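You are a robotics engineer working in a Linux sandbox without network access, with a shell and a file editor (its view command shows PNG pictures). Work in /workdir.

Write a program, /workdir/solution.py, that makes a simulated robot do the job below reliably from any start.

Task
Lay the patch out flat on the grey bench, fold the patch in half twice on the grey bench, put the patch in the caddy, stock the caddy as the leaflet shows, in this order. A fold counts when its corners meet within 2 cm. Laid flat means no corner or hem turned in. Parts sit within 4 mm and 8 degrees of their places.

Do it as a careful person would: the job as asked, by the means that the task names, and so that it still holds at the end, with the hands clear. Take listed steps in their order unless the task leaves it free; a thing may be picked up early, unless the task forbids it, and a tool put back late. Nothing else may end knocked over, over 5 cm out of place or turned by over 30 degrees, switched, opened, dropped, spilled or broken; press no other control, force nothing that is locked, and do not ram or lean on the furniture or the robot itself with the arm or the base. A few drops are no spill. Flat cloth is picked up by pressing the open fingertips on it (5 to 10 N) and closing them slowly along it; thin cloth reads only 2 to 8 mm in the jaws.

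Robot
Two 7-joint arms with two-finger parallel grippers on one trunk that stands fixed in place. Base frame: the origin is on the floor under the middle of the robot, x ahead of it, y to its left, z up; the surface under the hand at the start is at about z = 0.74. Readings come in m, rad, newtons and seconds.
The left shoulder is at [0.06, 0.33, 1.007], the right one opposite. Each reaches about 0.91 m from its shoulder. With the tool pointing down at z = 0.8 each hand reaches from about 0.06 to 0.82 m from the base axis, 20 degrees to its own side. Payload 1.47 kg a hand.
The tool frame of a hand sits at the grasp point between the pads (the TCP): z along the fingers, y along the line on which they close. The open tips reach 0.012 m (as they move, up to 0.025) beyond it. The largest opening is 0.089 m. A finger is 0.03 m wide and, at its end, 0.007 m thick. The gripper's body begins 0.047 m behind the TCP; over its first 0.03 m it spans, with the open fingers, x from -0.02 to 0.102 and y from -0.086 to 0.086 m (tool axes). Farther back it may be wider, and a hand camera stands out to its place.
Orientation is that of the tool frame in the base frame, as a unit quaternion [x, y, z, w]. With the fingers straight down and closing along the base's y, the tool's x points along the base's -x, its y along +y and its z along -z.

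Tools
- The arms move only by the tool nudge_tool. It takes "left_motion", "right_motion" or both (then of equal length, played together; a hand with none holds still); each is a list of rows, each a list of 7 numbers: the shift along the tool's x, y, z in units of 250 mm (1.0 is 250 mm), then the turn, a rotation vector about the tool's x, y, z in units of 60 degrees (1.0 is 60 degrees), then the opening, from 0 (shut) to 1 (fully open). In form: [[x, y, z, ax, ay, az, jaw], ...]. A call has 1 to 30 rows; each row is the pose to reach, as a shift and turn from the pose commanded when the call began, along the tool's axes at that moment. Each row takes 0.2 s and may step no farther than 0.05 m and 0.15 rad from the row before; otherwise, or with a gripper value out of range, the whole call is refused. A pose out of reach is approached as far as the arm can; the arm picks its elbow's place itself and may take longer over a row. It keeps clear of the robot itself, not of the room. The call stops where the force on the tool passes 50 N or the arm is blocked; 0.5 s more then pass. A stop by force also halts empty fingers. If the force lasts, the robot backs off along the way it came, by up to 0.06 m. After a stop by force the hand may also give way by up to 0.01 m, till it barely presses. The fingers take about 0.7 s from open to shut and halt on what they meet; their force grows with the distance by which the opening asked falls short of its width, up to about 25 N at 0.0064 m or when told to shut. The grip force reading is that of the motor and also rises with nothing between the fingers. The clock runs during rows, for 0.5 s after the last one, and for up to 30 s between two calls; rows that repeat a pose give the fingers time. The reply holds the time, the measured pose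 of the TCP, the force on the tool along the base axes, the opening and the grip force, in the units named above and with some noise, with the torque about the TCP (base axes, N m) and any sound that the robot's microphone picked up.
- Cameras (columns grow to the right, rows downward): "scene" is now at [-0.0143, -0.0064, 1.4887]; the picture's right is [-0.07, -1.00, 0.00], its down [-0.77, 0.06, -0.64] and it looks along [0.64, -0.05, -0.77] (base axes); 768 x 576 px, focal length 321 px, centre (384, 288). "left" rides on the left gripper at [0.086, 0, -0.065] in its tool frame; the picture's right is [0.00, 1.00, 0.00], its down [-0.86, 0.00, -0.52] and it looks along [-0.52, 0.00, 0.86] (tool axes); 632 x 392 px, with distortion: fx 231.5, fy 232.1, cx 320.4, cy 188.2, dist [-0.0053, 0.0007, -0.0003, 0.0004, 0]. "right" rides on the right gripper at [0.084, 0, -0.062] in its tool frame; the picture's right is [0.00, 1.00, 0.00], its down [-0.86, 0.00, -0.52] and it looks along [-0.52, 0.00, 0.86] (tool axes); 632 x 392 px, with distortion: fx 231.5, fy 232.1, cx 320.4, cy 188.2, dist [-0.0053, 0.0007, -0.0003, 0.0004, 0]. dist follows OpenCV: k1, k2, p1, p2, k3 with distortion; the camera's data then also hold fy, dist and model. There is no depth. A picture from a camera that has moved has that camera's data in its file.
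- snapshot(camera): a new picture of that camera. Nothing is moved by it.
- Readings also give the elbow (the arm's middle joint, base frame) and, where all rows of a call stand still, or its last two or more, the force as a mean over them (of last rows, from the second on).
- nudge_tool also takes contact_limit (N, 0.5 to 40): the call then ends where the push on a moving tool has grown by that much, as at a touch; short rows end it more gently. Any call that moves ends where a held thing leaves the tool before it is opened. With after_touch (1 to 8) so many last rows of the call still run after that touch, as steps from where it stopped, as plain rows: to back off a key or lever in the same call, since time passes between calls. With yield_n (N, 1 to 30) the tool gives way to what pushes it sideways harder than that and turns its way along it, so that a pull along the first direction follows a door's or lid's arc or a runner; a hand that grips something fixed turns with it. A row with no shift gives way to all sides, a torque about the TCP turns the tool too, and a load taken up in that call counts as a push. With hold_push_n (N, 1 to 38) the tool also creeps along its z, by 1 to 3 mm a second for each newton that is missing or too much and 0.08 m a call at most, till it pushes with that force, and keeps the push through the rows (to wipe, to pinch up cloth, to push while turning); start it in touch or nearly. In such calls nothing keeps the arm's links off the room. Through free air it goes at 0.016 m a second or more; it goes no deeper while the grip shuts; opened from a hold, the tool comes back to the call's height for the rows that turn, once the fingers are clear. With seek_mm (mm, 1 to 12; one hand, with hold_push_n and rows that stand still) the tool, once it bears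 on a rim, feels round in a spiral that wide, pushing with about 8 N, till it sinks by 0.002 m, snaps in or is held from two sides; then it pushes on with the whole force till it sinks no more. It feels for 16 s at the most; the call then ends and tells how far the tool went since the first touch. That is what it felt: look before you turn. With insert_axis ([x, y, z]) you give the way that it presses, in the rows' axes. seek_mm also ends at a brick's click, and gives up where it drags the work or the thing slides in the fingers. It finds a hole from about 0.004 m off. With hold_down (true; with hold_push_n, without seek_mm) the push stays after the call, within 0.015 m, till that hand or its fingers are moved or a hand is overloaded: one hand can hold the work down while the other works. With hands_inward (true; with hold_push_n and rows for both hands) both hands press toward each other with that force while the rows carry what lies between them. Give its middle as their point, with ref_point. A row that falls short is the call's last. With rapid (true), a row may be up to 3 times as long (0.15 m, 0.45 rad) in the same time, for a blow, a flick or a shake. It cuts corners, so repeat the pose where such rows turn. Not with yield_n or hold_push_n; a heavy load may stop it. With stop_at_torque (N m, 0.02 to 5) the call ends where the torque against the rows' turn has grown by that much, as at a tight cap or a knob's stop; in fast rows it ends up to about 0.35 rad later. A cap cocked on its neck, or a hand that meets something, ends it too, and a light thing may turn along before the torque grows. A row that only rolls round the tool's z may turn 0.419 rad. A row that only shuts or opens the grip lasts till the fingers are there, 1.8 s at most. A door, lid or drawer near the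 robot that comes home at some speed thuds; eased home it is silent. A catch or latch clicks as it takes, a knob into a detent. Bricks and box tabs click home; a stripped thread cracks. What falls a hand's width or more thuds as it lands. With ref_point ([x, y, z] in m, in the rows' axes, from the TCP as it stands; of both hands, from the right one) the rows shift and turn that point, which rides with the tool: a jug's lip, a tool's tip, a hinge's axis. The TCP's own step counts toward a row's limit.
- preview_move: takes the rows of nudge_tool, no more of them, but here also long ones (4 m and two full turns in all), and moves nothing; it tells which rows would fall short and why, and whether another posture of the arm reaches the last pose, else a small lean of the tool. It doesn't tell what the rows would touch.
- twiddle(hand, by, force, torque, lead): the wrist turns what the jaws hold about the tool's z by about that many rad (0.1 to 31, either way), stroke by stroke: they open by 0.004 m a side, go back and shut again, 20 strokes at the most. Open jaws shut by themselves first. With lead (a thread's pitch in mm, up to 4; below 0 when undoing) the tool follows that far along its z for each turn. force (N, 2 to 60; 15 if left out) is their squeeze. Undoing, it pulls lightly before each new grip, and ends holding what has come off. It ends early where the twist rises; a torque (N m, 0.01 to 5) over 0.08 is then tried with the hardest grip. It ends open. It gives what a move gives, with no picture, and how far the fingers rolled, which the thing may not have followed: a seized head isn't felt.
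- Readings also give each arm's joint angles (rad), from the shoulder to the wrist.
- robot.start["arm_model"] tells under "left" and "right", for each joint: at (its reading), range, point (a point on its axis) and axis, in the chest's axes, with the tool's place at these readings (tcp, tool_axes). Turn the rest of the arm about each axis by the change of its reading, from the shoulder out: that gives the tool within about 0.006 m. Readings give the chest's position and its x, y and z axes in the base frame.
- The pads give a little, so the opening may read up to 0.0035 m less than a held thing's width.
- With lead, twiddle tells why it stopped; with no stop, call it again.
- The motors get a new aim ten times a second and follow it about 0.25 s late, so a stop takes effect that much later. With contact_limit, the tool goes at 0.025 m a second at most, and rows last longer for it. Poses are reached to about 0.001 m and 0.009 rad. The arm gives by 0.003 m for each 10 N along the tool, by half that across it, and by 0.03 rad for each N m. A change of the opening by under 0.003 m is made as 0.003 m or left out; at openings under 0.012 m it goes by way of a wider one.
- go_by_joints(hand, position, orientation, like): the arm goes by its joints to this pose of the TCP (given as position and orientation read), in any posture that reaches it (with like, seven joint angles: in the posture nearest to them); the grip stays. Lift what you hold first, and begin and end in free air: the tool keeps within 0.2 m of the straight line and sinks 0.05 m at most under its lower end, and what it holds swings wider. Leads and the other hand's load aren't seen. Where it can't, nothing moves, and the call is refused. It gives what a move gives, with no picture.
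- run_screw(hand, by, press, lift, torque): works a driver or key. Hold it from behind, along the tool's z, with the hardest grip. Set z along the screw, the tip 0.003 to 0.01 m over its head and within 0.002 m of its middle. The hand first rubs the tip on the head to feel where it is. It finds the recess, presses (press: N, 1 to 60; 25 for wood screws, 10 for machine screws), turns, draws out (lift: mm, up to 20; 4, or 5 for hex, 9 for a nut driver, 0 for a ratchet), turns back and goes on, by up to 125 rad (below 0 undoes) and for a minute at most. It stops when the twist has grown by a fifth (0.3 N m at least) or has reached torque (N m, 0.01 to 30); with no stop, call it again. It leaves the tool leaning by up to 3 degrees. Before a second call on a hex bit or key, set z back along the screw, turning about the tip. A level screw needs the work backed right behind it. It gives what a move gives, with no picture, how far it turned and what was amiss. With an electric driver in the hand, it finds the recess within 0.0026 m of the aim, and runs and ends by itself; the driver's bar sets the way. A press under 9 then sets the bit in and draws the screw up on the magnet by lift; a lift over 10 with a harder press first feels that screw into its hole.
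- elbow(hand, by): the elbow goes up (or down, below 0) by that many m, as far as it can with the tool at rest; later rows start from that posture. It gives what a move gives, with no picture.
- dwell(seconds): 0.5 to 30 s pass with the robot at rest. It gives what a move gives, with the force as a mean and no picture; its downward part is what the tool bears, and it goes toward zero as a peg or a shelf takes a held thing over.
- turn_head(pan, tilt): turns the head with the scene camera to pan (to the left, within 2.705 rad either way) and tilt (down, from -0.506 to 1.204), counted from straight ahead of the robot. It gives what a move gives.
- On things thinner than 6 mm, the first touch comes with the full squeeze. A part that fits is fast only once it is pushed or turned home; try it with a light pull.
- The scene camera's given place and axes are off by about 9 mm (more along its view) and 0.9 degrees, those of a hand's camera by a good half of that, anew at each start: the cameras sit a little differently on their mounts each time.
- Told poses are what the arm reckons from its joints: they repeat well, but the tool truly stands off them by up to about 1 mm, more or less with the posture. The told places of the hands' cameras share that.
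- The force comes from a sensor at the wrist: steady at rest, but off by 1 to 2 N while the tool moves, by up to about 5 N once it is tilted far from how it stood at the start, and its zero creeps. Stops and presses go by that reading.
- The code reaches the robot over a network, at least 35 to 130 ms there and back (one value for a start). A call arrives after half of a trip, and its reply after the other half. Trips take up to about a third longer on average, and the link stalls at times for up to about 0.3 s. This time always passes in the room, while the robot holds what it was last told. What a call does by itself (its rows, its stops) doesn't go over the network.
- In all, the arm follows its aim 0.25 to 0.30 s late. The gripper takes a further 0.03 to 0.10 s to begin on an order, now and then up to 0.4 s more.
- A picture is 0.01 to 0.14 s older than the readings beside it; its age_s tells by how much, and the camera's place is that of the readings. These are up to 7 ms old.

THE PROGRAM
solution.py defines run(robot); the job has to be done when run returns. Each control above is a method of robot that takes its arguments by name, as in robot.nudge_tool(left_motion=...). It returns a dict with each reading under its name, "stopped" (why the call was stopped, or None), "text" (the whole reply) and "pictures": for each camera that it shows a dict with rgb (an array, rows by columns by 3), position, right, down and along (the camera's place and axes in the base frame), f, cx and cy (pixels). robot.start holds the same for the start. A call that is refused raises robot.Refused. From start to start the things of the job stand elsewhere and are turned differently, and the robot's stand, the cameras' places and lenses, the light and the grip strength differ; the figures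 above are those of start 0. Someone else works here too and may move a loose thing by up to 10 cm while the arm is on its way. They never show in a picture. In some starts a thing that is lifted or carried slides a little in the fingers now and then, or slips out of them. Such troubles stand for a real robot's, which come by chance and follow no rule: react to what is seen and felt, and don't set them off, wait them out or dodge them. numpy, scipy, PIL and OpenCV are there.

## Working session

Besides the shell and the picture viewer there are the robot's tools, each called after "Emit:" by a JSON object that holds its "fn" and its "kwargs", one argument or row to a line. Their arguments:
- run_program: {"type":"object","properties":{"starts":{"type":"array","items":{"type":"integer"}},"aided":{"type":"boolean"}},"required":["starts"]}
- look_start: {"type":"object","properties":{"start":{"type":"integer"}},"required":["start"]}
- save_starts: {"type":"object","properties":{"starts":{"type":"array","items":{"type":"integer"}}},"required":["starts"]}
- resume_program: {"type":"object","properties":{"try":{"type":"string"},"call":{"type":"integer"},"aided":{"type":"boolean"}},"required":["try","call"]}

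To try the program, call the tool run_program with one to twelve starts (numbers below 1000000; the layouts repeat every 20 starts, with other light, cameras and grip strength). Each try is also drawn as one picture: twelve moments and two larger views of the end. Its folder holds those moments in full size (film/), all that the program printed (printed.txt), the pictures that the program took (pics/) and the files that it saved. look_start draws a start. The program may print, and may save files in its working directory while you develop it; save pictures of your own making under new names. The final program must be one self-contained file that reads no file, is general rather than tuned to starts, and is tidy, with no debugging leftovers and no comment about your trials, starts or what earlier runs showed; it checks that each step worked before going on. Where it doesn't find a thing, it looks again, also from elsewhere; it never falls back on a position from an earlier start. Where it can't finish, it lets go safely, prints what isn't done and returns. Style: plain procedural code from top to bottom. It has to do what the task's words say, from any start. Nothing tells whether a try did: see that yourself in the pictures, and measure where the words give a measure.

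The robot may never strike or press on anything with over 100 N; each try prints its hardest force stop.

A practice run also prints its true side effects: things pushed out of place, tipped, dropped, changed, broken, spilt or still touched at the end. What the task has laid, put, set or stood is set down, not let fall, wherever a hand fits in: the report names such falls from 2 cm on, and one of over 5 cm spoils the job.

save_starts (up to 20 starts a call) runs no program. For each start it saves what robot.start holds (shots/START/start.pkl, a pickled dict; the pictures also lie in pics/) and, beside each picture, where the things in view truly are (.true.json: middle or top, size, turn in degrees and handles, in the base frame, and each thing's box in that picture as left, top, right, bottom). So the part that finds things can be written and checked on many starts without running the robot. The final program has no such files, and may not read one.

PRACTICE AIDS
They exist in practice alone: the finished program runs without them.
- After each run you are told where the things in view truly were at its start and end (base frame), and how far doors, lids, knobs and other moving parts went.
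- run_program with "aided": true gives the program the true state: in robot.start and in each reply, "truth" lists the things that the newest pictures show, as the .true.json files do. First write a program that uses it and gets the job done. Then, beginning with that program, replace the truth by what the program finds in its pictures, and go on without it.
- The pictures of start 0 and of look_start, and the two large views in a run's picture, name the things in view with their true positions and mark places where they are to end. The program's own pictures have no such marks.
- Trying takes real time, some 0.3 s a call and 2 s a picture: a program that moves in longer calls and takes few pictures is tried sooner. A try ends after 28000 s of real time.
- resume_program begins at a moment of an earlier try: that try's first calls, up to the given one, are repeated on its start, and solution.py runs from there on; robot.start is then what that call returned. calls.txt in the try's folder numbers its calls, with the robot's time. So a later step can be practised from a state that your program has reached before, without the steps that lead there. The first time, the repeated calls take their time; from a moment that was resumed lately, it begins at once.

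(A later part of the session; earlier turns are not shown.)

```bash
cd /workdir; cat dev/stock.py; cat dev/calib.py
```

```text
SEAT_FLOOR = 0.006
CARRY_HEIGHT = 0.095


def seat_of(name):
    return state["caddy"][:2] + turned(np.array([RACK_LINE, PARTS[name]["seat"]]), state["caddy"][2])


def seat_height(name):
    return RACK_TOP if name == "patch tape roll" else SEAT_FLOOR


def grip_height(name):
    """How far above a part's foot the fingertips take it."""
    return 0.008 if name == "patch tape roll" else 0.025


def part_pose(name, xy, foot, heading, jaw):
    """The right hand's pose round a part whose foot is so high above the bench."""
    return pose(xy, state["bench_z"] + foot + grip_height(name) + tips_beyond_tcp(PARTS[name]["width"]), heading, jaw)


def foot_height(name):
    return measured("right")[2] - part_pose(name, (0, 0), 0, 0, 0)[2]


def holds_part(hand, across):
    return abs(width(hand) - across + 0.001) < 0.004


def room_round(name, xy, tips, heading, jaw):
    """The least gap between the hand and other things when it takes a part there, with its fingertips so high."""
    rim = rectangle(CADDY_SIZE, 0, count=25)[:, :2]
    things = [(state["caddy"][:2] + turned(point, state["caddy"][2]), 0.0, RACK_TOP) for point in rim]
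    things += [(point, -0.02, 0.2) for point in state["leaflet"]]
    for other in set(PARTS) - {name}:
        found = state["parts"].get(other, dict(place=seat_of(other), level=SEAT_FLOOR, lying=False, across=PARTS[other]["width"]))
        top = found["level"] + (found["across"] if found["lying"] else PARTS[other]["height"])
        things += [(point, found["across"] / 2, top) for point in footprint(other, found)]
    gaps = [0.012]
    for place, radius, top in things:
        ahead, aside, rise = (place - xy) @ unit(heading), abs((place - xy) @ unit(heading + 90)), top - tips
        back, front, side = (0.016, 0.016, 0.009) if rise < 0.025 else (0.02, 0.02, 0.022) if rise < 0.064 else (0.04, 0.115, 0.045)
        if rise > 0:
            gaps.append(np.hypot(max(ahead - front, -ahead - back, 0), max(aside - jaw / 2 - side, 0)) - radius)
    return min(gaps)


def grasp_heading(name, found, tips, jaw):
    """The heading that leaves the hand most room, with the camera away from the arm's base."""
    place = found["place"]
    out, near = azimuth("right", place), np.linalg.norm(place[:2] - SHOULDER["right"]) < 0.36
    if found["lying"] or not PARTS[name]["rim"]:
        turns = wrap(place[2] - out + np.array([0, 180]) + (0 if found["lying"] else 90))
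    else:
        turns = np.arange(-150.0, 151, 10)
    costs = [abs(out + turn + 90) / 90 - 1000 * room_round(name, place[:2], tips, out + turn, jaw)
             + max(abs(turn) - (60 if near else 150), 0) / 5 for turn in turns]
    return out + turns[np.argmin(costs)]


def sight_part(robot, name, found, heading):
    """Looks at a part from right above it. Gives its place, or None if it is not there."""
    place, cams, swing = found["place"], [], 6 * (found["lying"] or not PARTS[name]["rim"])
    for height in (0.2, 0.125):
        over = pose(place[:2] - 0.06 * found["lying"] * unit(heading), state["bench_z"] + found["level"] + height, heading, JAW_MAX)
        if not cams:
            move(robot, {"right": [over]})
            tidy_posture(robot, "right")
        cams.append(look(robot, "right", over))
        keep('pick', cams[-1]); watch()  #D
        place, clear = fit_edges(cams[-1:], found["edges"], found["level"], place, 0.008 if found["lying"] else 0.006, swing)
        log('PICK', name, place.round(4), round(clear, 2), truth(name))  #D
        if clear < 0.36:
            return None
    return fit_edges(cams, found["edges"], found["level"], place, 0.002, swing / 3)[0]


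def shut_on(robot, hand, across):
    """Shuts the fingers gently on a part. If it isn't between them, they open again."""
    jaw = state["pose"][hand][6]
    move(robot, {hand: [changed(measured(hand), jaw=opening) for opening in [*np.arange(jaw - 0.005, across - 0.006, -0.005)] + [across - 0.01] * 3]})
    log('GRIP', across, width(hand), state['reading'][hand + '_grip_force'], state['reading'][hand + '_force'])  #D
    if not holds_part(hand, across):
        move(robot, {hand: [changed(measured(hand), jaw=jaw)]})


def pick_part(robot, name):
    """Takes a part from above and lifts it. False if it is not there or not held."""
    found = state["parts"][name]
    across, jaw = found["across"], found["across"] + (0.024 if found["lying"] else 0.012)
    tips = found["level"] + (0.002 if found["lying"] else grip_height(name))
    heading = grasp_heading(name, found, tips, jaw)
    place = sight_part(robot, name, found, heading)
    if place is None:
        state["mistaken"] += [found["place"][:2]] * found["lying"]
        return False
    heading += wrap(place[2] - found["place"][2])
    low = state["bench_z"] + tips + tips_beyond_tcp(across)
    move(robot, {"right": [pose(place, low + rise, heading, jaw) for rise in (0.07, 0.065, 0.06, 0.055)]})
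    move(robot, {"right": [pose(place, low - (0.01 if found["lying"] else 0), heading, jaw)]}, step=0.01, contact_limit=4)
    if measured("right")[2] < low + 0.008:
        move(robot, {"right": [changed(measured("right"), z=measured("right")[2] + 0.003 * found["lying"])]})
        shut_on(robot, "right", across)
    move(robot, {"right": [changed(measured("right"), z=z) for z in (low + 0.02, low - found["level"] + CARRY_HEIGHT)]}, step=0.025)
    return holds_part("right", across)


def release_part(robot, across):
    p = changed(measured("right"), jaw=across + 0.012)
    move(robot, {"right": [p]})
    move(robot, {"right": [changed(p, z=p[2] + 0.06), changed(p, z=state["bench_z"] + 0.145, jaw=JAW_MAX)]}, step=0.03)


def put_down(robot, xy, heading, tips, across):
    """Carries the held part to a place on the bench and lowers it till it touches."""
    p = changed(measured("right"), xy=xy, heading=heading)
    low = state["bench_z"] + tips + tips_beyond_tcp(across)
    if move(robot, {"right": [p, changed(p, z=low + 0.03)]}, step=0.025):
        move(robot, {"right": [changed(p, z=low - 0.008)]}, step=0.005, contact_limit=4)
    release_part(robot, across)


def leaning(xy, tips, heading, lean, jaw, across):
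    """The left hand's pose round a part, with the fingertips at this place and height."""
    p = pose(xy, state["bench_z"] + tips, heading, jaw, lean * unit(heading))
    p[:3] -= tips_beyond_tcp(across) * rotation(p).apply([0, 0, 1.0])
    return p


def stand_up(robot, name):
    """Sets the fallen part that the right hand holds on its foot again: it's laid on the free bench, and the left hand
    takes it from a slant and tips it upright."""
    spot = np.array([max(state["front"] + 0.07, 0.39), state["limit"] + 0.04])
    put_down(robot, spot, 0, 0.002, state["parts"][name]["across"])
    park(robot, "right")
    cams = [look(robot, "left", pose(spot - [0.06, 0], state["bench_z"] + height, 0, JAW_MAX)) for height in (0.22, 0.15)]
    for cam in cams: keep('fallen', cam); watch()  #D
    found = likeliest(lying_on(cams, name, np.linalg.norm(plan_places() - spot, axis=2) < 0.06, 0), 0.36)
    log('STAND', name, found and (found['place'], found['across'], found['clear']), truth(name))  #D
    if found:
        across, up = found["across"], min(0.032, PARTS[name]["height"] - 0.004)
        heading, jaw = wrap(found["place"][2] + 60) - 60, across + 0.024
        xy = found["place"][:2] + (up - PARTS[name]["height"] / 2) * unit(heading)
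        move(robot, {"left": [leaning(xy, tips, heading, lean, jaw, across) for tips, lean in ((0.14, 0), (0.1, -15), (0.05, -15))]})
        if move(robot, {"left": [leaning(xy, 0.006, heading, -15, jaw, across)]}, step=0.01, contact_limit=4):
            shut_on(robot, "left", across)
        grip = state["pose"]["left"][6]
        move(robot, {"left": [leaning(xy, 0.06, heading, -15, grip, across), leaning(spot, 0.1, -90, 0, grip, across)]}, step=0.025)
        if holds_part("left", across):
            move(robot, {"left": [leaning(spot, tips, -90, 75, grip, across) for tips in (0.12, up + 0.02)]}, step=0.025)
            move(robot, {"left": [leaning(spot, up - 0.008, -90, 75, grip, across)]}, step=0.004, contact_limit=3)
            p = changed(measured("left"), jaw=jaw)
            move(robot, {"left": [p]})
            move(robot, {"left": [changed(p, xy=p[:2] + [0, 0.05], z=p[2] + rise) for rise in (0.012, 0.15)]}, step=0.02)
    park(robot, "left")


def see_seat(robot, name):
    """Looks down on a part's seat and notes where the caddy stands. True if the part sits there, None if the caddy is gone."""
    part = PARTS[name]
    over = seat_of(name) + max(-0.04 - part["seat"], 0) * unit(state["caddy"][2] + 90)
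    cam = look(robot, "right", pose(over, state["bench_z"] + 0.145, state["caddy"][2] - 90, JAW_MAX))
    keep('seat', cam); watch()  #D
    caddy, clear = fit_edges([cam], caddy_edges(list(PARTS)[list(PARTS).index(name) + 1:]), 0, state["caddy"], 0.007, 1.5)
    log('CADDY', caddy.round(4), round(clear, 2))  #D
    if clear < 0.33:
        return None
    state["caddy"] = caddy
    place, clear = fit_edges([cam], top_edges(name), seat_height(name), [*seat_of(name), caddy[2]], 0.008)
    top = coloured(cam, "metal" if part["mark"] < part["height"] / 2 else name)
    shown = mean_round([cam], [top], place[:2], seat_height(name) + part["height"], 0.4 * part["width"])
    log('SEAT', name, (place[:2] - seat_of(name)).round(4), round(clear, 2), round(shown, 2), truth(name))  #D
    if clear > 0.36 and shown > part["cover"] and np.linalg.norm(place[:2] - seat_of(name)) < 0.004:
        return True
    caddy, clear = fit_edges([cam], seat_edges(name), 0, caddy, 0.0012)
    log('SOCKET', (caddy - state["caddy"]).round(4), round(clear, 2))  #D
    if clear > 0.4:
        state["caddy"] = caddy
    return False


def seat_part(robot, name):
    """Carries the held part to its seat and lowers it in, feeling for the hole. If it won't go in, it goes back."""
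    back, grip, seat, home = measured("right"), state["pose"]["right"][6], seat_of(name), seat_height(name)
    heading, across = state["caddy"][2] - 90, PARTS[name]["width"]
    move(robot, {"right": [part_pose(name, seat, CARRY_HEIGHT, heading, grip)]}, step=0.02)
    for reach in (4, 8):
        if holds_part("right", across):
            move(robot, {"right": [part_pose(name, seat, home + 0.068, heading, grip)]}, step=0.025)
        if holds_part("right", across):
            move(robot, {"right": [part_pose(name, seat, home - 0.006, heading, grip)]}, step=0.004, contact_limit=4)
        log('DOWN', name, 'foot %.4f' % foot_height(name), state['reading']['right_force'], state['reading']['right_ft_torque'])  #D
        if holds_part("right", across) and foot_height(name) > home + 0.011:
            move(robot, {"right": [measured("right")] * 3}, hold_push_n=8, seek_mm=reach)
            log('SEEK', name, 'foot %.4f' % foot_height(name), (measured('right')[:2] - seat).round(4))  #D
        if not holds_part("right", across) or foot_height(name) < home + 0.011:
            release_part(robot, across)
            return
    move(robot, {"right": [changed(measured("right"), z=back[2])]}, step=0.02)
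    put_down(robot, back[:2], back[3], state["parts"][name]["level"] + grip_height(name), across)


def stock_part(robot, name, loose):
    """Puts one part in its seat and sees that it sits there. Where it is not as expected, the bench is surveyed anew."""
    sits = see_seat(robot, name)
    for attempt in range(5):
        if not sits and (attempt or sits is None or name not in state["parts"]):
            log('RESURVEY', name, attempt)  #D
            survey(robot, loose)
            sits = see_seat(robot, name)
        if sits:
            break
        if sits is not None and name in state["parts"] and pick_part(robot, name):
            if state["parts"][name]["lying"]:
                stand_up(robot, name)
            else:
                seat_part(robot, name)
        tidy_posture(robot, "right")
        sits = see_seat(robot, name)
    return sits



def rays(cam, uv):
    """Unit rays through pixels, in the camera's own axes (right, down, along)."""
    matrix = np.array([[cam["f"], 0, cam["cx"]], [0, cam.get("fy", cam["f"]), cam["cy"]], [0, 0, 1.0]])
    xy = cv2.undistortPoints(np.asarray(uv, float).reshape(-1, 1, 2), matrix, np.asarray(cam.get("dist", np.zeros(5)), float))
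    v = np.column_stack([xy.reshape(-1, 2), np.ones(len(xy))])
    return v / np.linalg.norm(v, axis=1, keepdims=True)


def axes(cam):
    return np.array([cam["right"], cam["down"], cam["along"]])


def on_level(cam, uv, z):
    """Where the rays through pixels meet the level z."""
    directions = rays(cam, uv) @ axes(cam)
    return cam["position"][:2] + directions[:, :2] * (z - cam["position"][2]) / directions[:, 2:]


def remounted(cam, error):
    """The camera's data with the error of its mount (shift and turn, in its own axes) taken out."""
    right, down, along = Rotation.from_rotvec(error[3:]).as_matrix().T @ axes(cam)
    return dict(cam, position=cam["position"] + error[:3] @ axes(cam), right=right, down=down, along=along)


def meeting_points(places, directions, track, count):
    """For each track, the point nearest to all of its rays."""
    across = np.eye(3) - directions[:, :, None] * directions[:, None, :]
    lhs, rhs = np.tile(1e-9 * np.eye(3), (count, 1, 1)), np.zeros((count, 3))
    np.add.at(lhs, track, across)
    np.add.at(rhs, track, np.einsum("nij,nj->ni", across, places))
    return np.linalg.solve(lhs, rhs[..., None])[..., 0]


def mount_error(cams):
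    """Finds how a hand camera sits off its told mount: the rays to a feature from all views must meet."""
    sift, view, ray, looks = cv2.SIFT_create(1500, contrastThreshold=0.012, enable_precise_upscale=True), [], [], []
    for k, cam in enumerate(cams):
        points, look = sift.detectAndCompute(cv2.cvtColor(cam["rgb"], cv2.COLOR_RGB2GRAY), None)
        small = [n for n, p in enumerate(points) if p.size < 10]
        view += [k] * len(small)
        ray.append(rays(cam, [points[n].pt for n in small]))
        looks.append(np.sqrt(look[small] / look[small].sum(1, keepdims=True)))
    view, ray, first = np.array(view), np.vstack(ray), np.cumsum([0] + [len(look) for look in looks])
    pairs = np.array([(first[i] + a.queryIdx, first[j] + a.trainIdx) for i in range(len(cams)) for j in range(i)
                      for a, b in cv2.BFMatcher().knnMatch(looks[i], looks[j], k=2) if a.distance < 0.82 * b.distance])

    def misses(error, seen, track):
        views = [remounted(cam, error) for cam in cams]
        places = np.array([v["position"] for v in views])[view[seen]]
        directions = np.einsum("nk,nkl->nl", ray[seen], np.array([axes(v) for v in views])[view[seen]])
        reach = meeting_points(places, directions, track, track.max() + 1)[track] - places
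        depth = np.maximum(np.sum(reach * directions, 1), 1e-3)
        return cams[0]["f"] * (reach / depth[:, None] - directions), depth

    def worst(error, seen, track):
        miss, depth = misses(error, seen, track)
        size = np.where((depth > 0.12) & (depth < 2.5), np.linalg.norm(miss, axis=1), np.inf)
        return ndimage.maximum(size, track, track)

    error, prior = np.zeros(6), np.array([0.005] * 3 + [0.008] * 3)
    for gate, scale in ((8.0, 1.0), (2.0, 0.4), (0.9, 0.2), (0.7, 0.2)):
        good = pairs[worst(error, pairs.ravel(), np.arange(pairs.size) // 2)[::2] < gate]
        graph = sparse.coo_matrix((np.ones(len(good)), good.T), (len(view), len(view)))
        seen = np.unique(good)
        track = np.unique(sparse.csgraph.connected_components(graph, directed=False)[1][seen], return_inverse=True)[1]
        fits = worst(error, seen, track) < 2 * gate
        seen, track = seen[fits], np.unique(track[fits], return_inverse=True)[1]
        fit = optimize.least_squares(lambda e: np.r_[misses(e, seen, track)[0].ravel(), 0.1 * e / prior], error,
                                     x_scale=prior, loss="cauchy", f_scale=scale, max_nfev=30)
        error = fit.x
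    log('mount', np.round(1000*error,1), len(seen), np.round(250*np.sqrt(np.diag(np.linalg.inv(fit.jac.T@fit.jac))),2))  #D
    return error
```

```bash
cd /workdir; cat dev/survey.py
```

```text
PLAN_ORIGIN, PLAN_SHAPE, PLAN_PITCH = np.array([0.1, -0.85]), (480, 800), 0.002
CADDY_SIZE, TRAY_SIZE, TRAY_MIDDLE = (0.2994, 0.266), (0.22, 0.25), (-0.032, 0.0)
RACK_TOP, RACK_LINE = 0.024, 0.1136
REST = {"left": pose([0.35, 0.55], 1.06, 0, JAW_MAX), "right": pose([0.33, -0.42], 1.05, 20, JAW_MAX)}

# In the leaflet's order. rim, cap: radius and depth of the round top; mark: the height of the telling colour; least:
# the share of the views that must show it; cover: the share of its top that must show its colour once it sits;
# seat: the place along the rack, from the caddy's middle; socket: the width of a round hole there.
PARTS = {
    "eyelet tin": dict(width=0.033, height=0.041, rim=0.0168, cap=0.002, mark=0.012, least=0.08, cover=0.4, seat=0.1096, socket=0.0355),
    "needle case": dict(width=0.022, height=0.062, rim=0.0105, cap=0.02, mark=0.061, least=0.55, cover=0.3, seat=0.0725, socket=0.0215),
    "twine spool": dict(width=0.027, height=0.056, rim=0.0136, cap=0.003, mark=0.02, least=0.1, cover=0.4, seat=0.0381, socket=0.0295),
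    "beeswax block": dict(width=0.028, height=0.042, rim=None, cap=0.0, mark=0.041, least=0.25, cover=0.4, seat=0.0041, socket=None),
    "pole splint": dict(width=0.016, height=0.066, rim=0.0055, cap=0.0, mark=0.066, least=0.4, cover=0.07, seat=-0.0254, socket=0.0177),
    "seam sealer bottle": dict(width=0.024, height=0.07, rim=0.0071, cap=0.013, mark=0.069, least=0.2, cover=0.15, seat=-0.0565, socket=0.0257),
    "patch tape roll": dict(width=0.044, height=0.03, rim=0.0125, cap=0.0, mark=0.029, least=0.15, cover=0.25, seat=-0.1026, socket=None),
}


def coloured(cam, name):
    """The pixels that have the telling colour of a thing."""
    if "tones" not in cam:
        cam["tones"] = tones(cam["rgb"])
    a, b, light = cam["tones"]
    return {
        "bench": lambda: (np.abs(a) < 0.045) & (np.abs(b) < 0.07) & (light > -0.5) & (light < 0.25),
        "metal": lambda: (np.abs(a) < 0.12) & (np.abs(b) < 0.18),
        "bright": lambda: (np.abs(a) < 0.1) & (np.abs(b) < 0.15) & (cv2.morphologyEx(light, cv2.MORPH_TOPHAT, np.ones((27, 27))) > 0.2),
        "patch": lambda: (a > 0.03) & (a < 0.25) & (a + b > 0.26),
        "caddy": lambda: (a < -0.12) & (a > -0.4) & (b > 0.2) & (b < 0.65),
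        "eyelet tin": lambda: (a > 0.15) & (b < -0.25),
        "needle case": lambda: (a < -0.25) & (a + b < 0.04) & (b > 0.12) & (b < 0.48) & (a > -0.6),
        "twine spool": lambda: (a < -0.7) & (b < 0.4),
        "beeswax block": lambda: (a > -0.36) & (b > 0.68),
        "pole splint": lambda: (np.abs(a) < 0.2) & (a + b < 0.25) & (cv2.morphologyEx(light, cv2.MORPH_BLACKHAT, np.ones((17, 17))) > 0.45),
        "seam sealer bottle": lambda: (a > 0.3) & (b > 0.15),
        "patch tape roll": lambda: (a < -0.42) & (b > 0.44) & (a + b > 0),
    }[name]()


def votes(cams, names, height):
    """For each cell of the plan on a level, how many views show one of these colours there, and how many see the cell."""
    count = np.zeros((*PLAN_SHAPE, 2), np.float32)
    for cam in cams:
        seen = ~hidden_pixels(cam)
        layers = np.dstack([seen & np.any([coloured(cam, name) for name in names], 0), seen]).astype(np.float32)
        count += plan_view(cam, PLAN_ORIGIN, PLAN_SHAPE, PLAN_PITCH, state["bench_z"] + height, layers)
    return count[..., 0], count[..., 1]


def share(cams, names, height):
    shown, seen = votes(cams, names, height)
    return shown / np.maximum(seen, min(len(cams), 3))


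def largest_blob(cells):
    labels, count = ndimage.label(cells)
    return labels == 1 + np.argmax(np.bincount(labels.ravel(), minlength=2)[1:])


def circle(radius, height, depth=0.0, centre=(0.0, 0.0), count=36):
    """Points of an edge: place, normal, height, and how much lower the outline runs where that side faces the camera."""
    return np.array([[*(centre + radius * unit(way)), *unit(way), height, depth] for way in np.arange(count) * 360 / count])


def rectangle(size, height, depth=0.0, centre=(0.0, 0.0), count=9):
    return np.array([[*(centre + np.array(size) / 2 * (unit(way) + t * unit(way + 90))), *unit(way), height, depth]
                     for way in (0, 90, 180, 270) for t in np.linspace(-0.85, 0.85, count)])


def contrast(cams, edges, level, places):
    """How clearly the views show the edges of a thing that stands on a level, for each of the places (x, y, turn)."""
    spin, total, count = np.exp(1j * np.radians(places[:, 2:])), 0.0, 0.0
    points, normals = edges[:, :2] @ [1, 1j] * spin + places[:, :2] @ [[1], [1j]], edges[:, 2:4] @ [1, 1j] * spin
    for cam in cams:
        if "smooth" not in cam:
            smooth = cv2.GaussianBlur(cam["rgb"].astype(np.float32), (0, 0), 0.6)
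            cam["smooth"] = np.dstack([smooth / np.median(smooth), ~hidden_pixels(cam)]).astype(np.float32)
        facing = ((cam["position"][:2] @ [1, 1j] - points) / normals).real > 0
        z = state["bench_z"] + level + edges[:, 4] - facing * edges[:, 5]
        pixel = np.hypot(np.abs(points - cam["position"][:2] @ [1, 1j]), cam["position"][2] - z) / cam["f"]
        sides = []
        for side in (points - pixel * normals, points + pixel * normals):
            uv = project(cam, np.dstack([side.real, side.imag, z])).astype(np.float32)
            sides.append(cv2.remap(cam["smooth"], uv[..., 0], uv[..., 1], cv2.INTER_CUBIC))
        seen, step = sides[0][..., 3] * sides[1][..., 3] > 0.9, np.linalg.norm((sides[0] - sides[1])[..., :3], axis=2)
        total, count = total + np.sum(seen * step / (step + 0.3), 1), count + np.sum(seen, 1)
    return total / np.maximum(count, 0.6 * len(edges))


def fit_edges(cams, edges, level, guess, reach, swing=0.0):
    """The place near a guess at which the edges show best, and how well they do."""
    best, steps = np.array(guess, float), max(4, int(reach / 0.0012))
    for _ in range(4):
        shifts = np.linspace(-reach, reach, 2 * steps + 1)
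        places = best + np.stack(np.meshgrid(shifts, shifts, np.unique(np.linspace(-swing, swing, 9))), -1).reshape(-1, 3)
        scores = contrast(cams, edges, level, places)
        best, reach, swing, steps = places[np.argmax(scores)], 1.2 * reach / steps, 0.3 * swing, 3
    return best, scores.max()


def top_edges(name):
    part = PARTS[name]
    return circle(part["rim"], part["height"], part["cap"]) if part["rim"] else rectangle((0.0275, 0.0195), part["height"])


def mean_round(cams, images, xy, height, reach):
    """The mean of one image for each view, round a point."""
    return np.mean([plan_view(cam, xy - reach, (9, 9), reach / 4, state["bench_z"] + height, image.astype(np.float32))
                    for cam, image in zip(cams, images)])


def standing_on(cams, name, free, level):
    """The places on a level where a part may stand, each with how well its colour and its edges show."""
    part, found = PARTS[name], []
    shown = ndimage.gaussian_filter(share(cams, [name], level + part["mark"]), 0.25 * part["width"] / PLAN_PITCH) * free
    peaks = np.argwhere((shown == ndimage.maximum_filter(shown, 15)) & (shown > part["least"]))
    for cell in sorted(peaks, key=lambda cell: -shown[tuple(cell)])[:12]:
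        guess, reach = [*(PLAN_ORIGIN + PLAN_PITCH * cell), 0], 0.45 * part["width"] + 0.2 * (part["height"] - part["mark"])
        place, clear = fit_edges(cams, top_edges(name), level, guess, reach, 0 if part["rim"] else 80)
        found.append(dict(place=place, level=level, lying=False, across=part["width"], edges=top_edges(name), shown=shown[tuple(cell)], clear=clear))
    return found


def top_sign(cam, name):
    """An image of what a part has more of at its top than at its foot."""
    telling = coloured(cam, name)
    return {"eyelet tin": ~telling, "seam sealer bottle": telling}.get(name, telling * (cam["tones"][2] + 3))


def lying_on(cams, name, free, level):
    """The same for a part that lies on its side. Its turn is the bearing from its foot to its top."""
    part, found = PARTS[name], []
    grid, signs = PLAN_PITCH * np.moveaxis(np.indices((41, 41)) - 20, 0, -1), [top_sign(cam, name) for cam in cams]
    for across, top in [(part["width"], part["width"] / 2)] if part["rim"] else [(0.028, 0.02), (0.02, 0.028)]:
        colours = {"pole splint": ["bright"], "seam sealer bottle": ["bright", name]}.get(name, [name])
        shown = share(cams, colours, level + top + 0.004)
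        bars = [(np.abs(grid @ unit(turn)) < part["height"] / 2) & (np.abs(grid @ unit(turn + 90)) < across / 2) for turn in range(0, 180, 15)]
        shown = np.array([cv2.filter2D(shown, -1, bar / bar.sum()) * free for bar in bars])
        for _ in range(3):
            if shown.max() < 0.2:
                break
            k, row, column = np.unravel_index(np.argmax(shown), shown.shape)
            edges = rectangle((part["height"], across), top)
            place, clear = fit_edges(cams, edges, level, [*(PLAN_ORIGIN + PLAN_PITCH * np.array([row, column])), 15 * k], 0.008, 15)
            ends = [mean_round(cams, signs, place[:2] + way * 0.4 * part["height"] * unit(place[2]), level + 1.4 * top, 0.006) for way in (1, -1)]
            place[2] += 180 * (ends[0] < ends[1])
            found.append(dict(place=place, level=level, lying=True, across=across, edges=edges, shown=shown.max(), clear=clear))
            shown[:, max(row - 12, 0):row + 13, max(column - 12, 0):column + 13] = 0
    return found


def footprint(name, found):
    """Points along the middle of a part, on the plan."""
    if not found["lying"]:
        return [found["place"][:2]]
    return found["place"][:2] + np.outer([-0.5, 0, 0.5], (PARTS[name]["height"] - found["across"] / 2) * unit(found["place"][2]))


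def likeliest(found, least):
    return max((f for f in found if f["clear"] > least), key=lambda f: min(f["shown"], 0.5) * f["clear"] ** 3, default=None)


def find_parts(cams, names):
    """Finds the loose parts: first those that stand plainly on the bench, then those that fell over or into the caddy."""
    cells, parts = plan_places(), {}
    along, across = ((cells - state["caddy"][:2]) @ unit(state["caddy"][2] + way) for way in (0, 90))
    bench = (np.abs(along) > 0.152) | (np.abs(across) > 0.135)
    tray, rack = ~bench & (along < 0.075), ~bench & (along > 0.075)
    ahead, aside = np.moveaxis(cells - [state["front"], state["left"]], -1, 0)
    free = (ahead > 0) & (ahead < 0.5) & (aside < 0) & (aside > -1.24) & (np.linalg.norm(cells - SHOULDER["right"], axis=2) < 0.74)
    for place in [seat_of(name) for name in set(PARTS) - set(names)] + state["mistaken"]:
        free &= np.linalg.norm(cells - place, axis=2) > 0.024
    for fallen in (False, True):
        for name in sorted(set(names) - set(parts), key=lambda name: (name == "pole splint", name == "needle case", name)):
            if fallen:
                best = likeliest([found for search in (standing_on, lying_on) for level, where in
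                                  ((0, bench), (0.006, ~bench), (0.016, tray), (RACK_TOP, rack))
                                  for found in search(cams, name, free & where, level)], 0.4)
            else:
                best = likeliest(standing_on(cams, name, free & bench, 0), 0.55)
            if best:
                parts[name] = best
                for point in footprint(name, best):
                    free &= np.linalg.norm(cells - point, axis=2) > best["across"] / 2 + 0.007
    return parts


def plan_places():
    return PLAN_ORIGIN + PLAN_PITCH * np.moveaxis(np.indices(PLAN_SHAPE), 0, -1)


def find_bench(cams):
    """Notes the bench's front and left edge, and the ground that the leaflet covers."""
    cells = plan_places()
    x, y = np.moveaxis(cells, -1, 0)
    bench = largest_blob(ndimage.binary_opening(share(cams, ["bench", "patch"], 0) > 0.6, iterations=4))
    guess = np.median(x[np.argmax(bench[:, bench.any(0)], 0), 0])
    edge = np.array([[0, along, 1, 0, 0, 0] for along in np.linspace(0.0, 0.4, 60)])
    state["front"], state["left"] = fit_edges(cams, edge, 0, [guess, 0, 0], 0.006)[0][0] + 0.0045, y[bench].max()
    blocked = (np.abs(x - state["front"] - 0.48) < 0.11) & (np.abs(state["left"] - y - 0.7) < 0.4)
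    blocked = ndimage.binary_opening(blocked & (votes(cams, ["bench", "patch"], 0)[0] < 0.5), iterations=6)
    state["leaflet"] = cells[::5, ::5][blocked[::5, ::5]]


def seat_edges(name):
    part, centre = PARTS[name], (RACK_LINE, PARTS[name]["seat"])
    if name == "patch tape roll":
        return circle(0.011, 0.044, 0.0, centre, 24)
    return circle(part["socket"] / 2, RACK_TOP, 0, centre, 24) if part["rim"] else rectangle((0.03, 0.022), RACK_TOP, 0, centre, 6)


def caddy_edges(empty):
    """The caddy's outline, its tray's and the seats of the parts that are not in it yet."""
    walls = [rectangle(CADDY_SIZE, RACK_TOP, RACK_TOP, count=15), rectangle(TRAY_SIZE, RACK_TOP, 0, TRAY_MIDDLE, 12)]
    return np.vstack(walls + [seat_edges(name) for name in empty])


def find_caddy(cams, names):
    wood = ndimage.binary_closing(share(cams, ["caddy"], RACK_TOP) > 0.7, iterations=3)
    wood = ndimage.binary_opening(ndimage.binary_fill_holes(wood), iterations=8)
    box = box_of(plan_places()[largest_blob(wood)])
    return fit_edges(cams, caddy_edges(names), 0, [*box.mean(0), wrap(bearing(box[1] - box[0]), 90)], 0.01, 2)


def tour(robot, hand):
    """Pictures of the bench from several sides, and from other places in each survey."""
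    stops = {"left": [((0.32, 0.28), 1.1, -20, 30), ((0.5, 0.3), 1.04, -80, 30), ((0.45, 0.1), 1.05, -150, 15),
                      ((0.32, -0.05), 1.0, -30, 35), ((0.4, 0.0), 1.07, 60, 10), ((0.45, 0.12), 0.98, 0, 40)],
             "right": [((0.08, -0.9), 1.08, 0, 25), ((0.16, -0.87), 1.02, 80, 25), ((0.2, -0.82), 1.04, 150, 15),
                       ((0.12, -0.68), 1.0, 20, 15), ((0.14, -0.67), 1.04, -70, 20), ((0.06, -0.72), 0.96, 0, 40)]}[hand]
    origin = np.array([state["front"], state["left"]]) if hand == "right" else np.zeros(2)
    origin += 0.03 * min(state["surveys"], 1) * unit(110 * state["surveys"] - 70)
    return [look(robot, hand, pose(origin + xy, z, heading, JAW_MAX, lean * unit(heading))) for xy, z, heading, lean in stops]


def rest(robot, hand):
    """Raises a hand and takes it aside."""
    if measured(hand)[2] < 1.0:
        move(robot, {hand: [changed(measured(hand), z=1.0)]})
    settle_posture(robot, hand, REST[hand])


def look_round(robot, calibrate=False):
    """Pictures of the whole bench from both hands. The first time, they also calibrate the hands' cameras."""
    cams = []
    rest(robot, "right")
    settle_posture(robot, "left", pose([0.35, 0.25], 1.08, 0, JAW_MAX))
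    for hand in ("left", "right"):
        views = tour(robot, hand)
        for cam in views: keep('cal' + hand[0].upper() if calibrate else 'lost', cam); watch()  #D
        if calibrate:
            state["mount"][hand] = mount_error(views)
            views = [remounted(cam, state["mount"][hand]) for cam in views]
        cams += views
        if calibrate:
            find_bench(cams)
        rest(robot, hand)
    return cams


def survey(robot, names, calibrate=False):
    """Notes where the caddy and these loose parts stand. Gives the pictures."""
    cams = look_round(robot, calibrate)
    state["caddy"] = find_caddy(cams, names)[0]
    state["parts"] = find_parts(cams, names)
    state["surveys"] += 1
    log('SURVEY', state['front'], state['caddy'].round(4), *[(k[:6], v['place'].round(3).tolist(), v['level'], v['lying']) for k, v in state['parts'].items()])  #D
    return cams


def note_free_bench():
    """Notes the parts as obstacles, and from where on to the left the bench is free."""
    state["obstacles"] = [(found["place"][:2], PARTS[name]["width"] / 2, PARTS[name]["height"]) for name, found in state["parts"].items()]
    ends = [place[1] + (0.07 if top > 0.06 else 0.055) for place, _, top in state["obstacles"]]
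    limit = max(ends + [state["leaflet"][:, 1].max(initial=0) + 0.05, 0.0])
    state["limit"] = max(limit, min(limit + 0.02, 0.08))
```

```bash
cd /workdir; grep -n -B3 -A9 "GAPS slide" runs/054_start214/log.txt | cut -c1-220 | sed -n 1,50p; echo; grep -n -A9 "GAPS slide" runs/054_start205/log.txt | cut -c1-220 | sed -n 1,24p
```

```text
463-STAGE strip 751.2
464-PIC 32 scene [[0.345, 0.224, 0.741], [0.675, 0.167, 0.742], [0.678, 0.166, 0.746], [0.349, 0.224, 0.745]] 0.5 0.751
465-FOLD2 scene error [[-0.001, -0.0003], [-0.0013, 0.0014]]
466:GAPS slide [-0.0663  0.0308] -9.3 [[0.3437, 0.2177], [0.3782, 0.3715]] [[0.345, 0.224, 0.741], [0.675, 0.167, 0.742], [0.678, 0.166, 0.746], [0.349, 0.224, 0.745]] 0.29250319999999996 0.22
467- 755.8 ( 2453)  l [0.5235, 0.2692, 0.835] [-9.0, -0.0, 0.0] F[0.0, 0.1, 0.8] w0.082 g0.0 q[0.7, 0.2, -0.5, 2.2, 0.2, 0.7, -0.1]
468- 757.2 ( 2456)  l [0.5245, 0.2682, 0.7633] [-9.0, -0.0, 0.0] F[-0.1, -0.1, 1.3] w0.082 g0.0 q[0.6, 0.4, -0.5, 2.2, 0.3, 0.6, -0.3]
469- 760.0 ( 2466)  l [0.5243, 0.2678, 0.7585] [-9.0, -0.0, 0.0] F[-0.3, 0.3, 1.0] w0.08 g0.1 q[0.6, 0.4, -0.5, 2.2, 0.3, 0.6, -0.3]
470- 761.6 ( 2475)  l [0.4578, 0.2981, 0.7574] [0.0, 0.0, 0.0] F[0.3, 0.3, 3.5] w0.0804 g0.8 q[0.7, 0.2, -0.6, 2.5, 0.3, 0.4, -0.1]
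471- 762.5 ( 2479)  l [0.4579, 0.298, 0.7573] [0.0, 0.0, 0.0] F[0.4, 0.4, 3.6] w0.0804 g0.2 q[0.7, 0.2, -0.6, 2.5, 0.3, 0.4, -0.1]
472- 763.9 ( 2482)  l [0.4579, 0.299, 0.9238] [-0.0, 0.0, 0.0] F[-0.2, 0.2, 0.9] w0.08 g0.1 q[0.7, -0.2, -0.6, 2.4, -0.2, 1.0, 0.2]
473- 766.1 ( 2484)  l [0.3536, 0.2983, 1.1477] [0.0, 22.0, 0.0] F[0.4, 0.5, 0.6] w0.0872 g0.1 q[0.6, -0.9, -0.2, 2.3, -0.3, 1.4, 0.4]
474-PIC 33 see [[0.3, 0.23, 0.731], [0.628, 0.207, 0.742], [0.631, 0.207, 0.746], [0.3, 0.231, 0.741]] 0.5 0.751
475:GAPS slide [-0.0116  0.0031] -3.9 [[0.2937, 0.2287], [0.3153, 0.3824]] [[0.3, 0.23, 0.731], [0.628, 0.207, 0.742], [0.631, 0.207, 0.746], [0.3, 0.231, 0.741]] 0.29250319999999996 0.22
476- 768.7 ( 2489)  l [0.47, 0.2946, 0.8355] [-4.0, 0.0, 0.0] F[-0.4, 0.0, 1.0] w0.0808 g0.0 q[0.7, 0.0, -0.6, 2.4, 0.0, 0.7, 0.0]
477- 770.1 ( 2491)  l [0.4691, 0.2933, 0.7626] [-4.0, -0.0, -0.0] F[-0.3, 0.7, 0.8] w0.0808 g0.0 q[0.7, 0.3, -0.6, 2.5, 0.3, 0.5, -0.2]
478- 772.4 ( 2496)  l [0.4693, 0.2935, 0.7586] [-4.0, 0.0, -0.0] F[-0.3, 0.5, 1.1] w0.0808 g0.1 q[0.7, 0.3, -0.6, 2.5, 0.3, 0.5, -0.2]
479- 773.2 ( 2499)  l [0.4578, 0.2958, 0.7578] [-0.0, 0.0, -0.0] F[-0.3, 0.5, 0.9] w0.0808 g0.3 q[0.7, 0.2, -0.6, 2.5, 0.3, 0.4, -0.2]
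480- 774.0 ( 2501)  l [0.4581, 0.296, 0.7577] [-0.0, 0.0, -0.0] F[-0.1, 0.1, 0.6] w0.0808 g0.3 q[0.7, 0.2, -0.6, 2.5, 0.3, 0.5, -0.2]
481- 775.6 ( 2505)  l [0.4577, 0.2967, 0.9254] [-0.0, 0.0, -0.0] F[-0.4, 0.4, 0.6] w0.0808 g0.0 q[0.8, -0.2, -0.7, 2.4, -0.2, 1.0, 0.2]
482- 777.8 ( 2507)  l [0.3536, 0.2966, 1.1474] [0.0, 22.0, 0.0] F[0.2, 0.6, 0.6] w0.0876 g0.1 q[0.6, -0.9, -0.2, 2.3, -0.4, 1.4, 0.5]
483-PIC 34 see [[0.299, 0.23, 0.731], [0.627, 0.209, 0.742], [0.63, 0.209, 0.746], [0.299, 0.231, 0.741]] 0.5 0.751
484:GAPS slide [-0.0101  0.0024] -3.4 [[0.2926, 0.2279], [0.3131, 0.3821]] [[0.299, 0.23, 0.731], [0.627, 0.209, 0.742], [0.63, 0.209, 0.746], [0.299, 0.231, 0.741]] 0.29250319999999996 0.22
485- 780.6 ( 2510)  l [0.4682, 0.2964, 0.8354] [-4.0, 0.0, 0.0] F[-0.1, -0.1, 1.1] w0.0816 g0.1 q[0.8, 0.0, -0.7, 2.4, 0.0, 0.7, 0.0]
486- 782.0 ( 2513)  l [0.4679, 0.2946, 0.7628] [-4.0, -0.0, -0.0] F[-0.1, 0.1, 0.8] w0.0816 g0.1 q[0.7, 0.3, -0.6, 2.5, 0.3, 0.5, -0.2]
487- 784.8 ( 2521)  l [0.4666, 0.2941, 0.7587] [-3.0, 0.0, -0.0] F[0.2, 0.4, 1.1] w0.08 g0.1 q[0.7, 0.3, -0.6, 2.5, 0.3, 0.5, -0.2]
488- 785.6 ( 2524)  l [0.4569, 0.2966, 0.7579] [-0.0, 0.0, -0.0] F[-0.1, 0.2, 1.3] w0.08 g0.1 q[0.8, 0.2, -0.6, 2.5, 0.3, 0.5, -0.2]
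489- 786.5 ( 2527)  l [0.4574, 0.2966, 0.7581] [-0.0, 0.0, -0.0] F[-0.3, 0.2, 1.1] w0.08 g0.2 q[0.8, 0.3, -0.6, 2.5, 0.3, 0.5, -0.2]
490- 787.9 ( 2531)  l [0.4577, 0.2973, 0.9252] [-0.0, 0.0, -0.0] F[-0.3, -0.2, 0.7] w0.08 g0.0 q[0.8, -0.2, -0.7, 2.4, -0.2, 1.0, 0.2]
491- 790.1 ( 2533)  l [0.3538, 0.2959, 1.1474] [-0.0, 21.0, -0.0] F[0.3, 0.4, 0.9] w0.0872 g0.1 q[0.7, -0.9, -0.2, 2.3, -0.4, 1.4, 0.5]
492-PIC 35 see [[0.298, 0.229, 0.73], [0.626, 0.211, 0.742], [0.63, 0.21, 0.746], [0.297, 0.231, 0.741]] 0.5 0.751
493:GAPS slide [-0.0081  0.002 ] -3.1 [[0.2917, 0.2272], [0.3101, 0.3814]] [[0.298, 0.229, 0.73], [0.626, 0.211, 0.742], [0.63, 0.21, 0.746], [0.297, 0.231, 0.741]] 0.29250319999999996 0.22
494- 792.9 ( 2537)  l [0.4666, 0.2972, 0.8357] [-3.0, 0.0, -0.0] F[-0.2, 0.3, 1.3] w0.0804 g0.1 q[0.9, 0.0, -0.8, 2.4, 0.0, 0.7, 0.0]
495- 794.3 ( 2540)  l [0.4661, 0.2958, 0.763] [-3.0, -0.0, 0.0] F[0.0, -0.2, 1.2] w0.0804 g0.0 q[0.8, 0.3, -0.6, 2.5, 0.3, 0.5, -0.2]
496- 796.6 ( 2549)  l [0.4658, 0.2955, 0.7591] [-3.0, 0.0, 0.0] F[-0.2, 0.3, 1.1] w0.0804 g0.0 q[0.8, 0.3, -0.6, 2.5, 0.4, 0.5, -0.2]
497- 797.4 ( 2552)  l [0.4573, 0.298, 0.7587] [0.0, 0.0, 0.0] F[0.2, 0.4, 1.1] w0.0804 g0.0 q[0.8, 0.3, -0.7, 2.5, 0.4, 0.5, -0.2]
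498- 798.2 ( 2554)  l [0.4573, 0.2977, 0.7587] [0.0, 0.0, 0.0] F[0.1, 0.7, 1.2] w0.0804 g0.1 q[0.8, 0.3, -0.7, 2.5, 0.4, 0.5, -0.2]
499- 799.6 ( 2557)  l [0.4575, 0.2974, 0.9251] [0.0, 0.0, -0.0] F[0.1, 0.3, 1.1] w0.08 g0.0 q[0.8, -0.3, -0.7, 2.4, -0.2, 1.0, 0.2]
500- 801.9 ( 2559)  l [0.3543, 0.2958, 1.1473] [0.0, 22.0, 0.0] F[0.3, 0.6, 0.9] w0.0876 g0.1 q[0.7, -0.9, -0.3, 2.3, -0.4, 1.4, 0.5]
501-PIC 36 see [[0.298, 0.229, 0.73], [0.626, 0.211, 0.742], [0.63, 0.21, 0.746], [0.297, 0.231, 0.741]] 0.5 0.751
502- 803.5 ( 2563)  l [0.4134, 0.2495, 1.1467] [-0.0, 22.0, 0.0] F[0.2, 0.4, 1.2] w0.0876 g0.0 q[0.7, -0.7, -0.3, 2.2, -0.4, 1.3, 0.5]
--
845-STAGE strip 1344.2
846-PIC 51 scene [[0.351, 0.223, 0.741], [0.353, 0.223, 0.748], [0.665, 0.205, 0.755], [0.66, 0.21, 0.75]] 0.5 0.755
847-FOLD2 scene error [[-0.002, -0.0023], [-0.0022, -0.0029]]
848:GAPS slide [-0.0635  0.0061] -3.3 [[0.3509, 0.2231], [0.3615, 0.387]] [[0.351, 0.223, 0.741], [0.353, 0.223, 0.748], [0.665, 0.205, 0.755], [0.66, 0.21, 0.75]] 0.29250319999999996 0.22
849-1348.1 ( 4000)  l [0.5115, 0.2982, 0.8342] [-3.0, -0.0, 0.0] F[-0.1, 0.1, 0.3] w0.0808 g0.1 q[0.5, 0.2, -0.4, 2.3, 0.1, 0.7, -0.0]
850-Traceback (most recent call last):
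851-  File "solution.py", line 1606, in run
852-    stowed = stow_patch(robot, find_patch(robot, cams))
853-  File "solution.py", line 1574, in stow_patch

211:GAPS slide [-0.0636 -0.0005] -1.4 [[0.2559, 0.2245], [0.261, 0.39]] [[0.568, 0.216, 0.743], [0.568, 0.214, 0.741], [0.255, 0.224, 0.741], [0.256, 0.226, 0.747]] 0.19476880000000002 0.22
212- 349.2 ( 1147)  l [0.4143, 0.3033, 0.8348] [-1.0, -0.0, -0.0] F[0.0, 0.0, 0.0] w0.0816 g0.0 q[0.4, -0.2, -0.3, 2.6, -0.1, 0.7, 0.1]
213- 350.6 ( 1148)  l [0.4153, 0.3041, 0.7629] [-1.0, 0.0, 0.0] F[-0.4, 0.3, -0.2] w0.0816 g0.0 q[0.4, 0.1, -0.3, 2.7, 0.0, 0.4, 0.0]
214- 353.1 ( 1154)  l [0.4162, 0.3038, 0.7581] [-1.0, 0.0, 0.0] F[0.3, -0.1, 2.4] w0.0792 g1.3 q[0.4, 0.1, -0.3, 2.7, 0.1, 0.4, 0.0]
215- 354.8 ( 1160)  l [0.3534, 0.3032, 0.758] [-0.0, 0.0, 0.0] F[1.0, 0.1, 4.1] w0.0792 g1.3 q[0.4, -0.1, -0.3, 2.9, -0.1, 0.3, 0.1]
216- 355.6 ( 1164)  l [0.3533, 0.3031, 0.758] [-0.0, 0.0, 0.0] F[0.8, 0.2, 4.0] w0.0792 g1.5 q[0.4, -0.1, -0.3, 2.9, -0.1, 0.3, 0.1]
217- 357.1 ( 1167)  l [0.3531, 0.3037, 0.924] [-0.0, -0.0, 0.0] F[0.0, -0.1, -0.5] w0.0789 g0.1 q[0.3, -0.6, -0.2, 2.7, -0.1, 1.0, 0.2]
218- 359.4 ( 1170)  l [0.2478, 0.3026, 1.1473] [0.0, 22.0, 0.0] F[-0.9, 0.2, 0.3] w0.0887 g0.0 q[0.3, -1.2, -0.0, 2.4, -0.1, 1.6, 0.3]
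219-PIC 22 see [[0.509, 0.219, 0.743], [0.508, 0.218, 0.741], [0.198, 0.22, 0.733], [0.196, 0.222, 0.743]] 0.5 0.749
220:GAPS slide [-0.0017 -0.0006] -0.3 [[0.1964, 0.2215], [0.1965, 0.3856]] [[0.509, 0.219, 0.743], [0.508, 0.218, 0.741], [0.198, 0.22, 0.733], [0.196, 0.222, 0.743]] 0.19476880000000002 0.22
221- 363.2 ( 1176)  r [0.1988, 0.1918, 0.7952] [0.0, 0.0, 45.0] F[0.2, 1.6, 2.7] w0.0665 g0.2 q[1.0, 0.4, 0.3, 2.2, 2.5, 0.2, -1.2] l [0.1985, 0.4129, 0.7965] [0.0, 0.0, -45.0] F[1.3, 0.0, 0.8] w0.0653 g0.1 q[0.3, -1.3, 
222- 367.4 ( 1181)  r [0.1967, 0.2491, 0.7443] [0.0, -0.0, 45.0] F[-0.1, 1.8, 2.6] w0.0665 g0.1 q[1.1, 0.6, 0.2, 1.9, 2.6, 0.2, -1.3] l [0.1986, 0.3593, 0.744] [0.0, 0.0, -45.0] F[0.6, 0.0, 1.0] w0.0653 g0.0 q[0.3, -1.3,
223- 370.2 ( 1191)  r [0.2049, 0.2407, 0.7786] [0.0, -0.0, 45.0] F[-0.3, 1.6, 2.5] w0.0452 g0.0 q[1.1, 0.6, 0.3, 2.0, 2.5, 0.1, -1.2] l [0.2059, 0.3651, 0.7787] [0.0, 0.0, -45.0] F[0.4, -0.2, 1.1] w0.0452 g0.1 q[0.3, -1.
224- 372.3 ( 1200)  r [0.2053, 0.2278, 0.7641] [-0.0, -0.0, 45.0] F[-0.4, 5.3, 2.6] w0.0027 g6.6 q[1.1, 0.6, 0.2, 2.0, 2.6, 0.2, -1.3] l [0.2054, 0.3805, 0.7627] [-0.0, -0.0, -45.0] F[0.8, -3.9, 1.1] w0.0024 g27.9 q[0.4,
225-GATHER scoop right 0.0027 6.6
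226-GATHER scoop left 0.0024 27.9
227- 375.5 ( 1220)  r [0.3648, 0.2241, 1.1005] [-60.0, 0.0, 65.0] F[-0.8, 4.8, 3.6] w0.0027 g7.0 q[0.3, 0.1, 0.7, 2.0, 1.4, 0.5, 0.9] l [0.3656, 0.3822, 1.1014] [60.0, 0.0, -64.0] F[0.6, -2.5, 0.5] w0.0024 g27.8 q[0.9, -
228- 377.8 ( 1231)  r [0.1753, 0.2255, 0.9798] [-60.0, 0.0, 65.0] F[-0.6, 3.2, 3.3] w0.0027 g6.2 q[0.3, 0.0, 1.1, 2.3, 2.5, 0.3, 0.0] l [0.1757, 0.3826, 0.9792] [60.0, 0.0, -65.0] F[0.7, -1.0, 0.9] w0.0024 g27.6 q[0.2, -
229-GAPS hang [[-16, 3, 2], [1, -13, 313], [3, -16, 314]] max 314 pairs 16 0.06 0.984
--
251:GAPS slide [-0.0552 -0.0019] 3.2 [[0.2548, 0.2178], [0.2454, 0.385]] [[0.254, 0.215, 0.741], [0.251, 0.22, 0.745], [0.258, 0.217, 0.745], [0.257, 0.217, 0.75]] 0.19476880000000002 0.22
252- 410.9 ( 1298)  l [0.3316, 0.3075, 0.8387] [3.0, -14.0, -1.0] F[0.5, 0.0, -0.6] w0.0804 g0.0 q[0.7, -0.3, -0.7, 2.7, -0.2, 1.0, 0.3]
253- 412.3 ( 1300)  l [0.3313, 0.3055, 0.7658] [3.0, -14.0, -1.0] F[0.9, -0.5, -0.6] w0.0804 g0.1 q[0.8, -0.0, -0.7, 2.7, 0.0, 0.7, 0.1]
254- 414.6 ( 1305)  l [0.3305, 0.3055, 0.7615] [3.0, -14.0, -1.0] F[0.1, -0.6, 2.9] w0.0808 g0.6 q[0.8, -0.0, -0.7, 2.7, 0.0, 0.7, 0.1]
```

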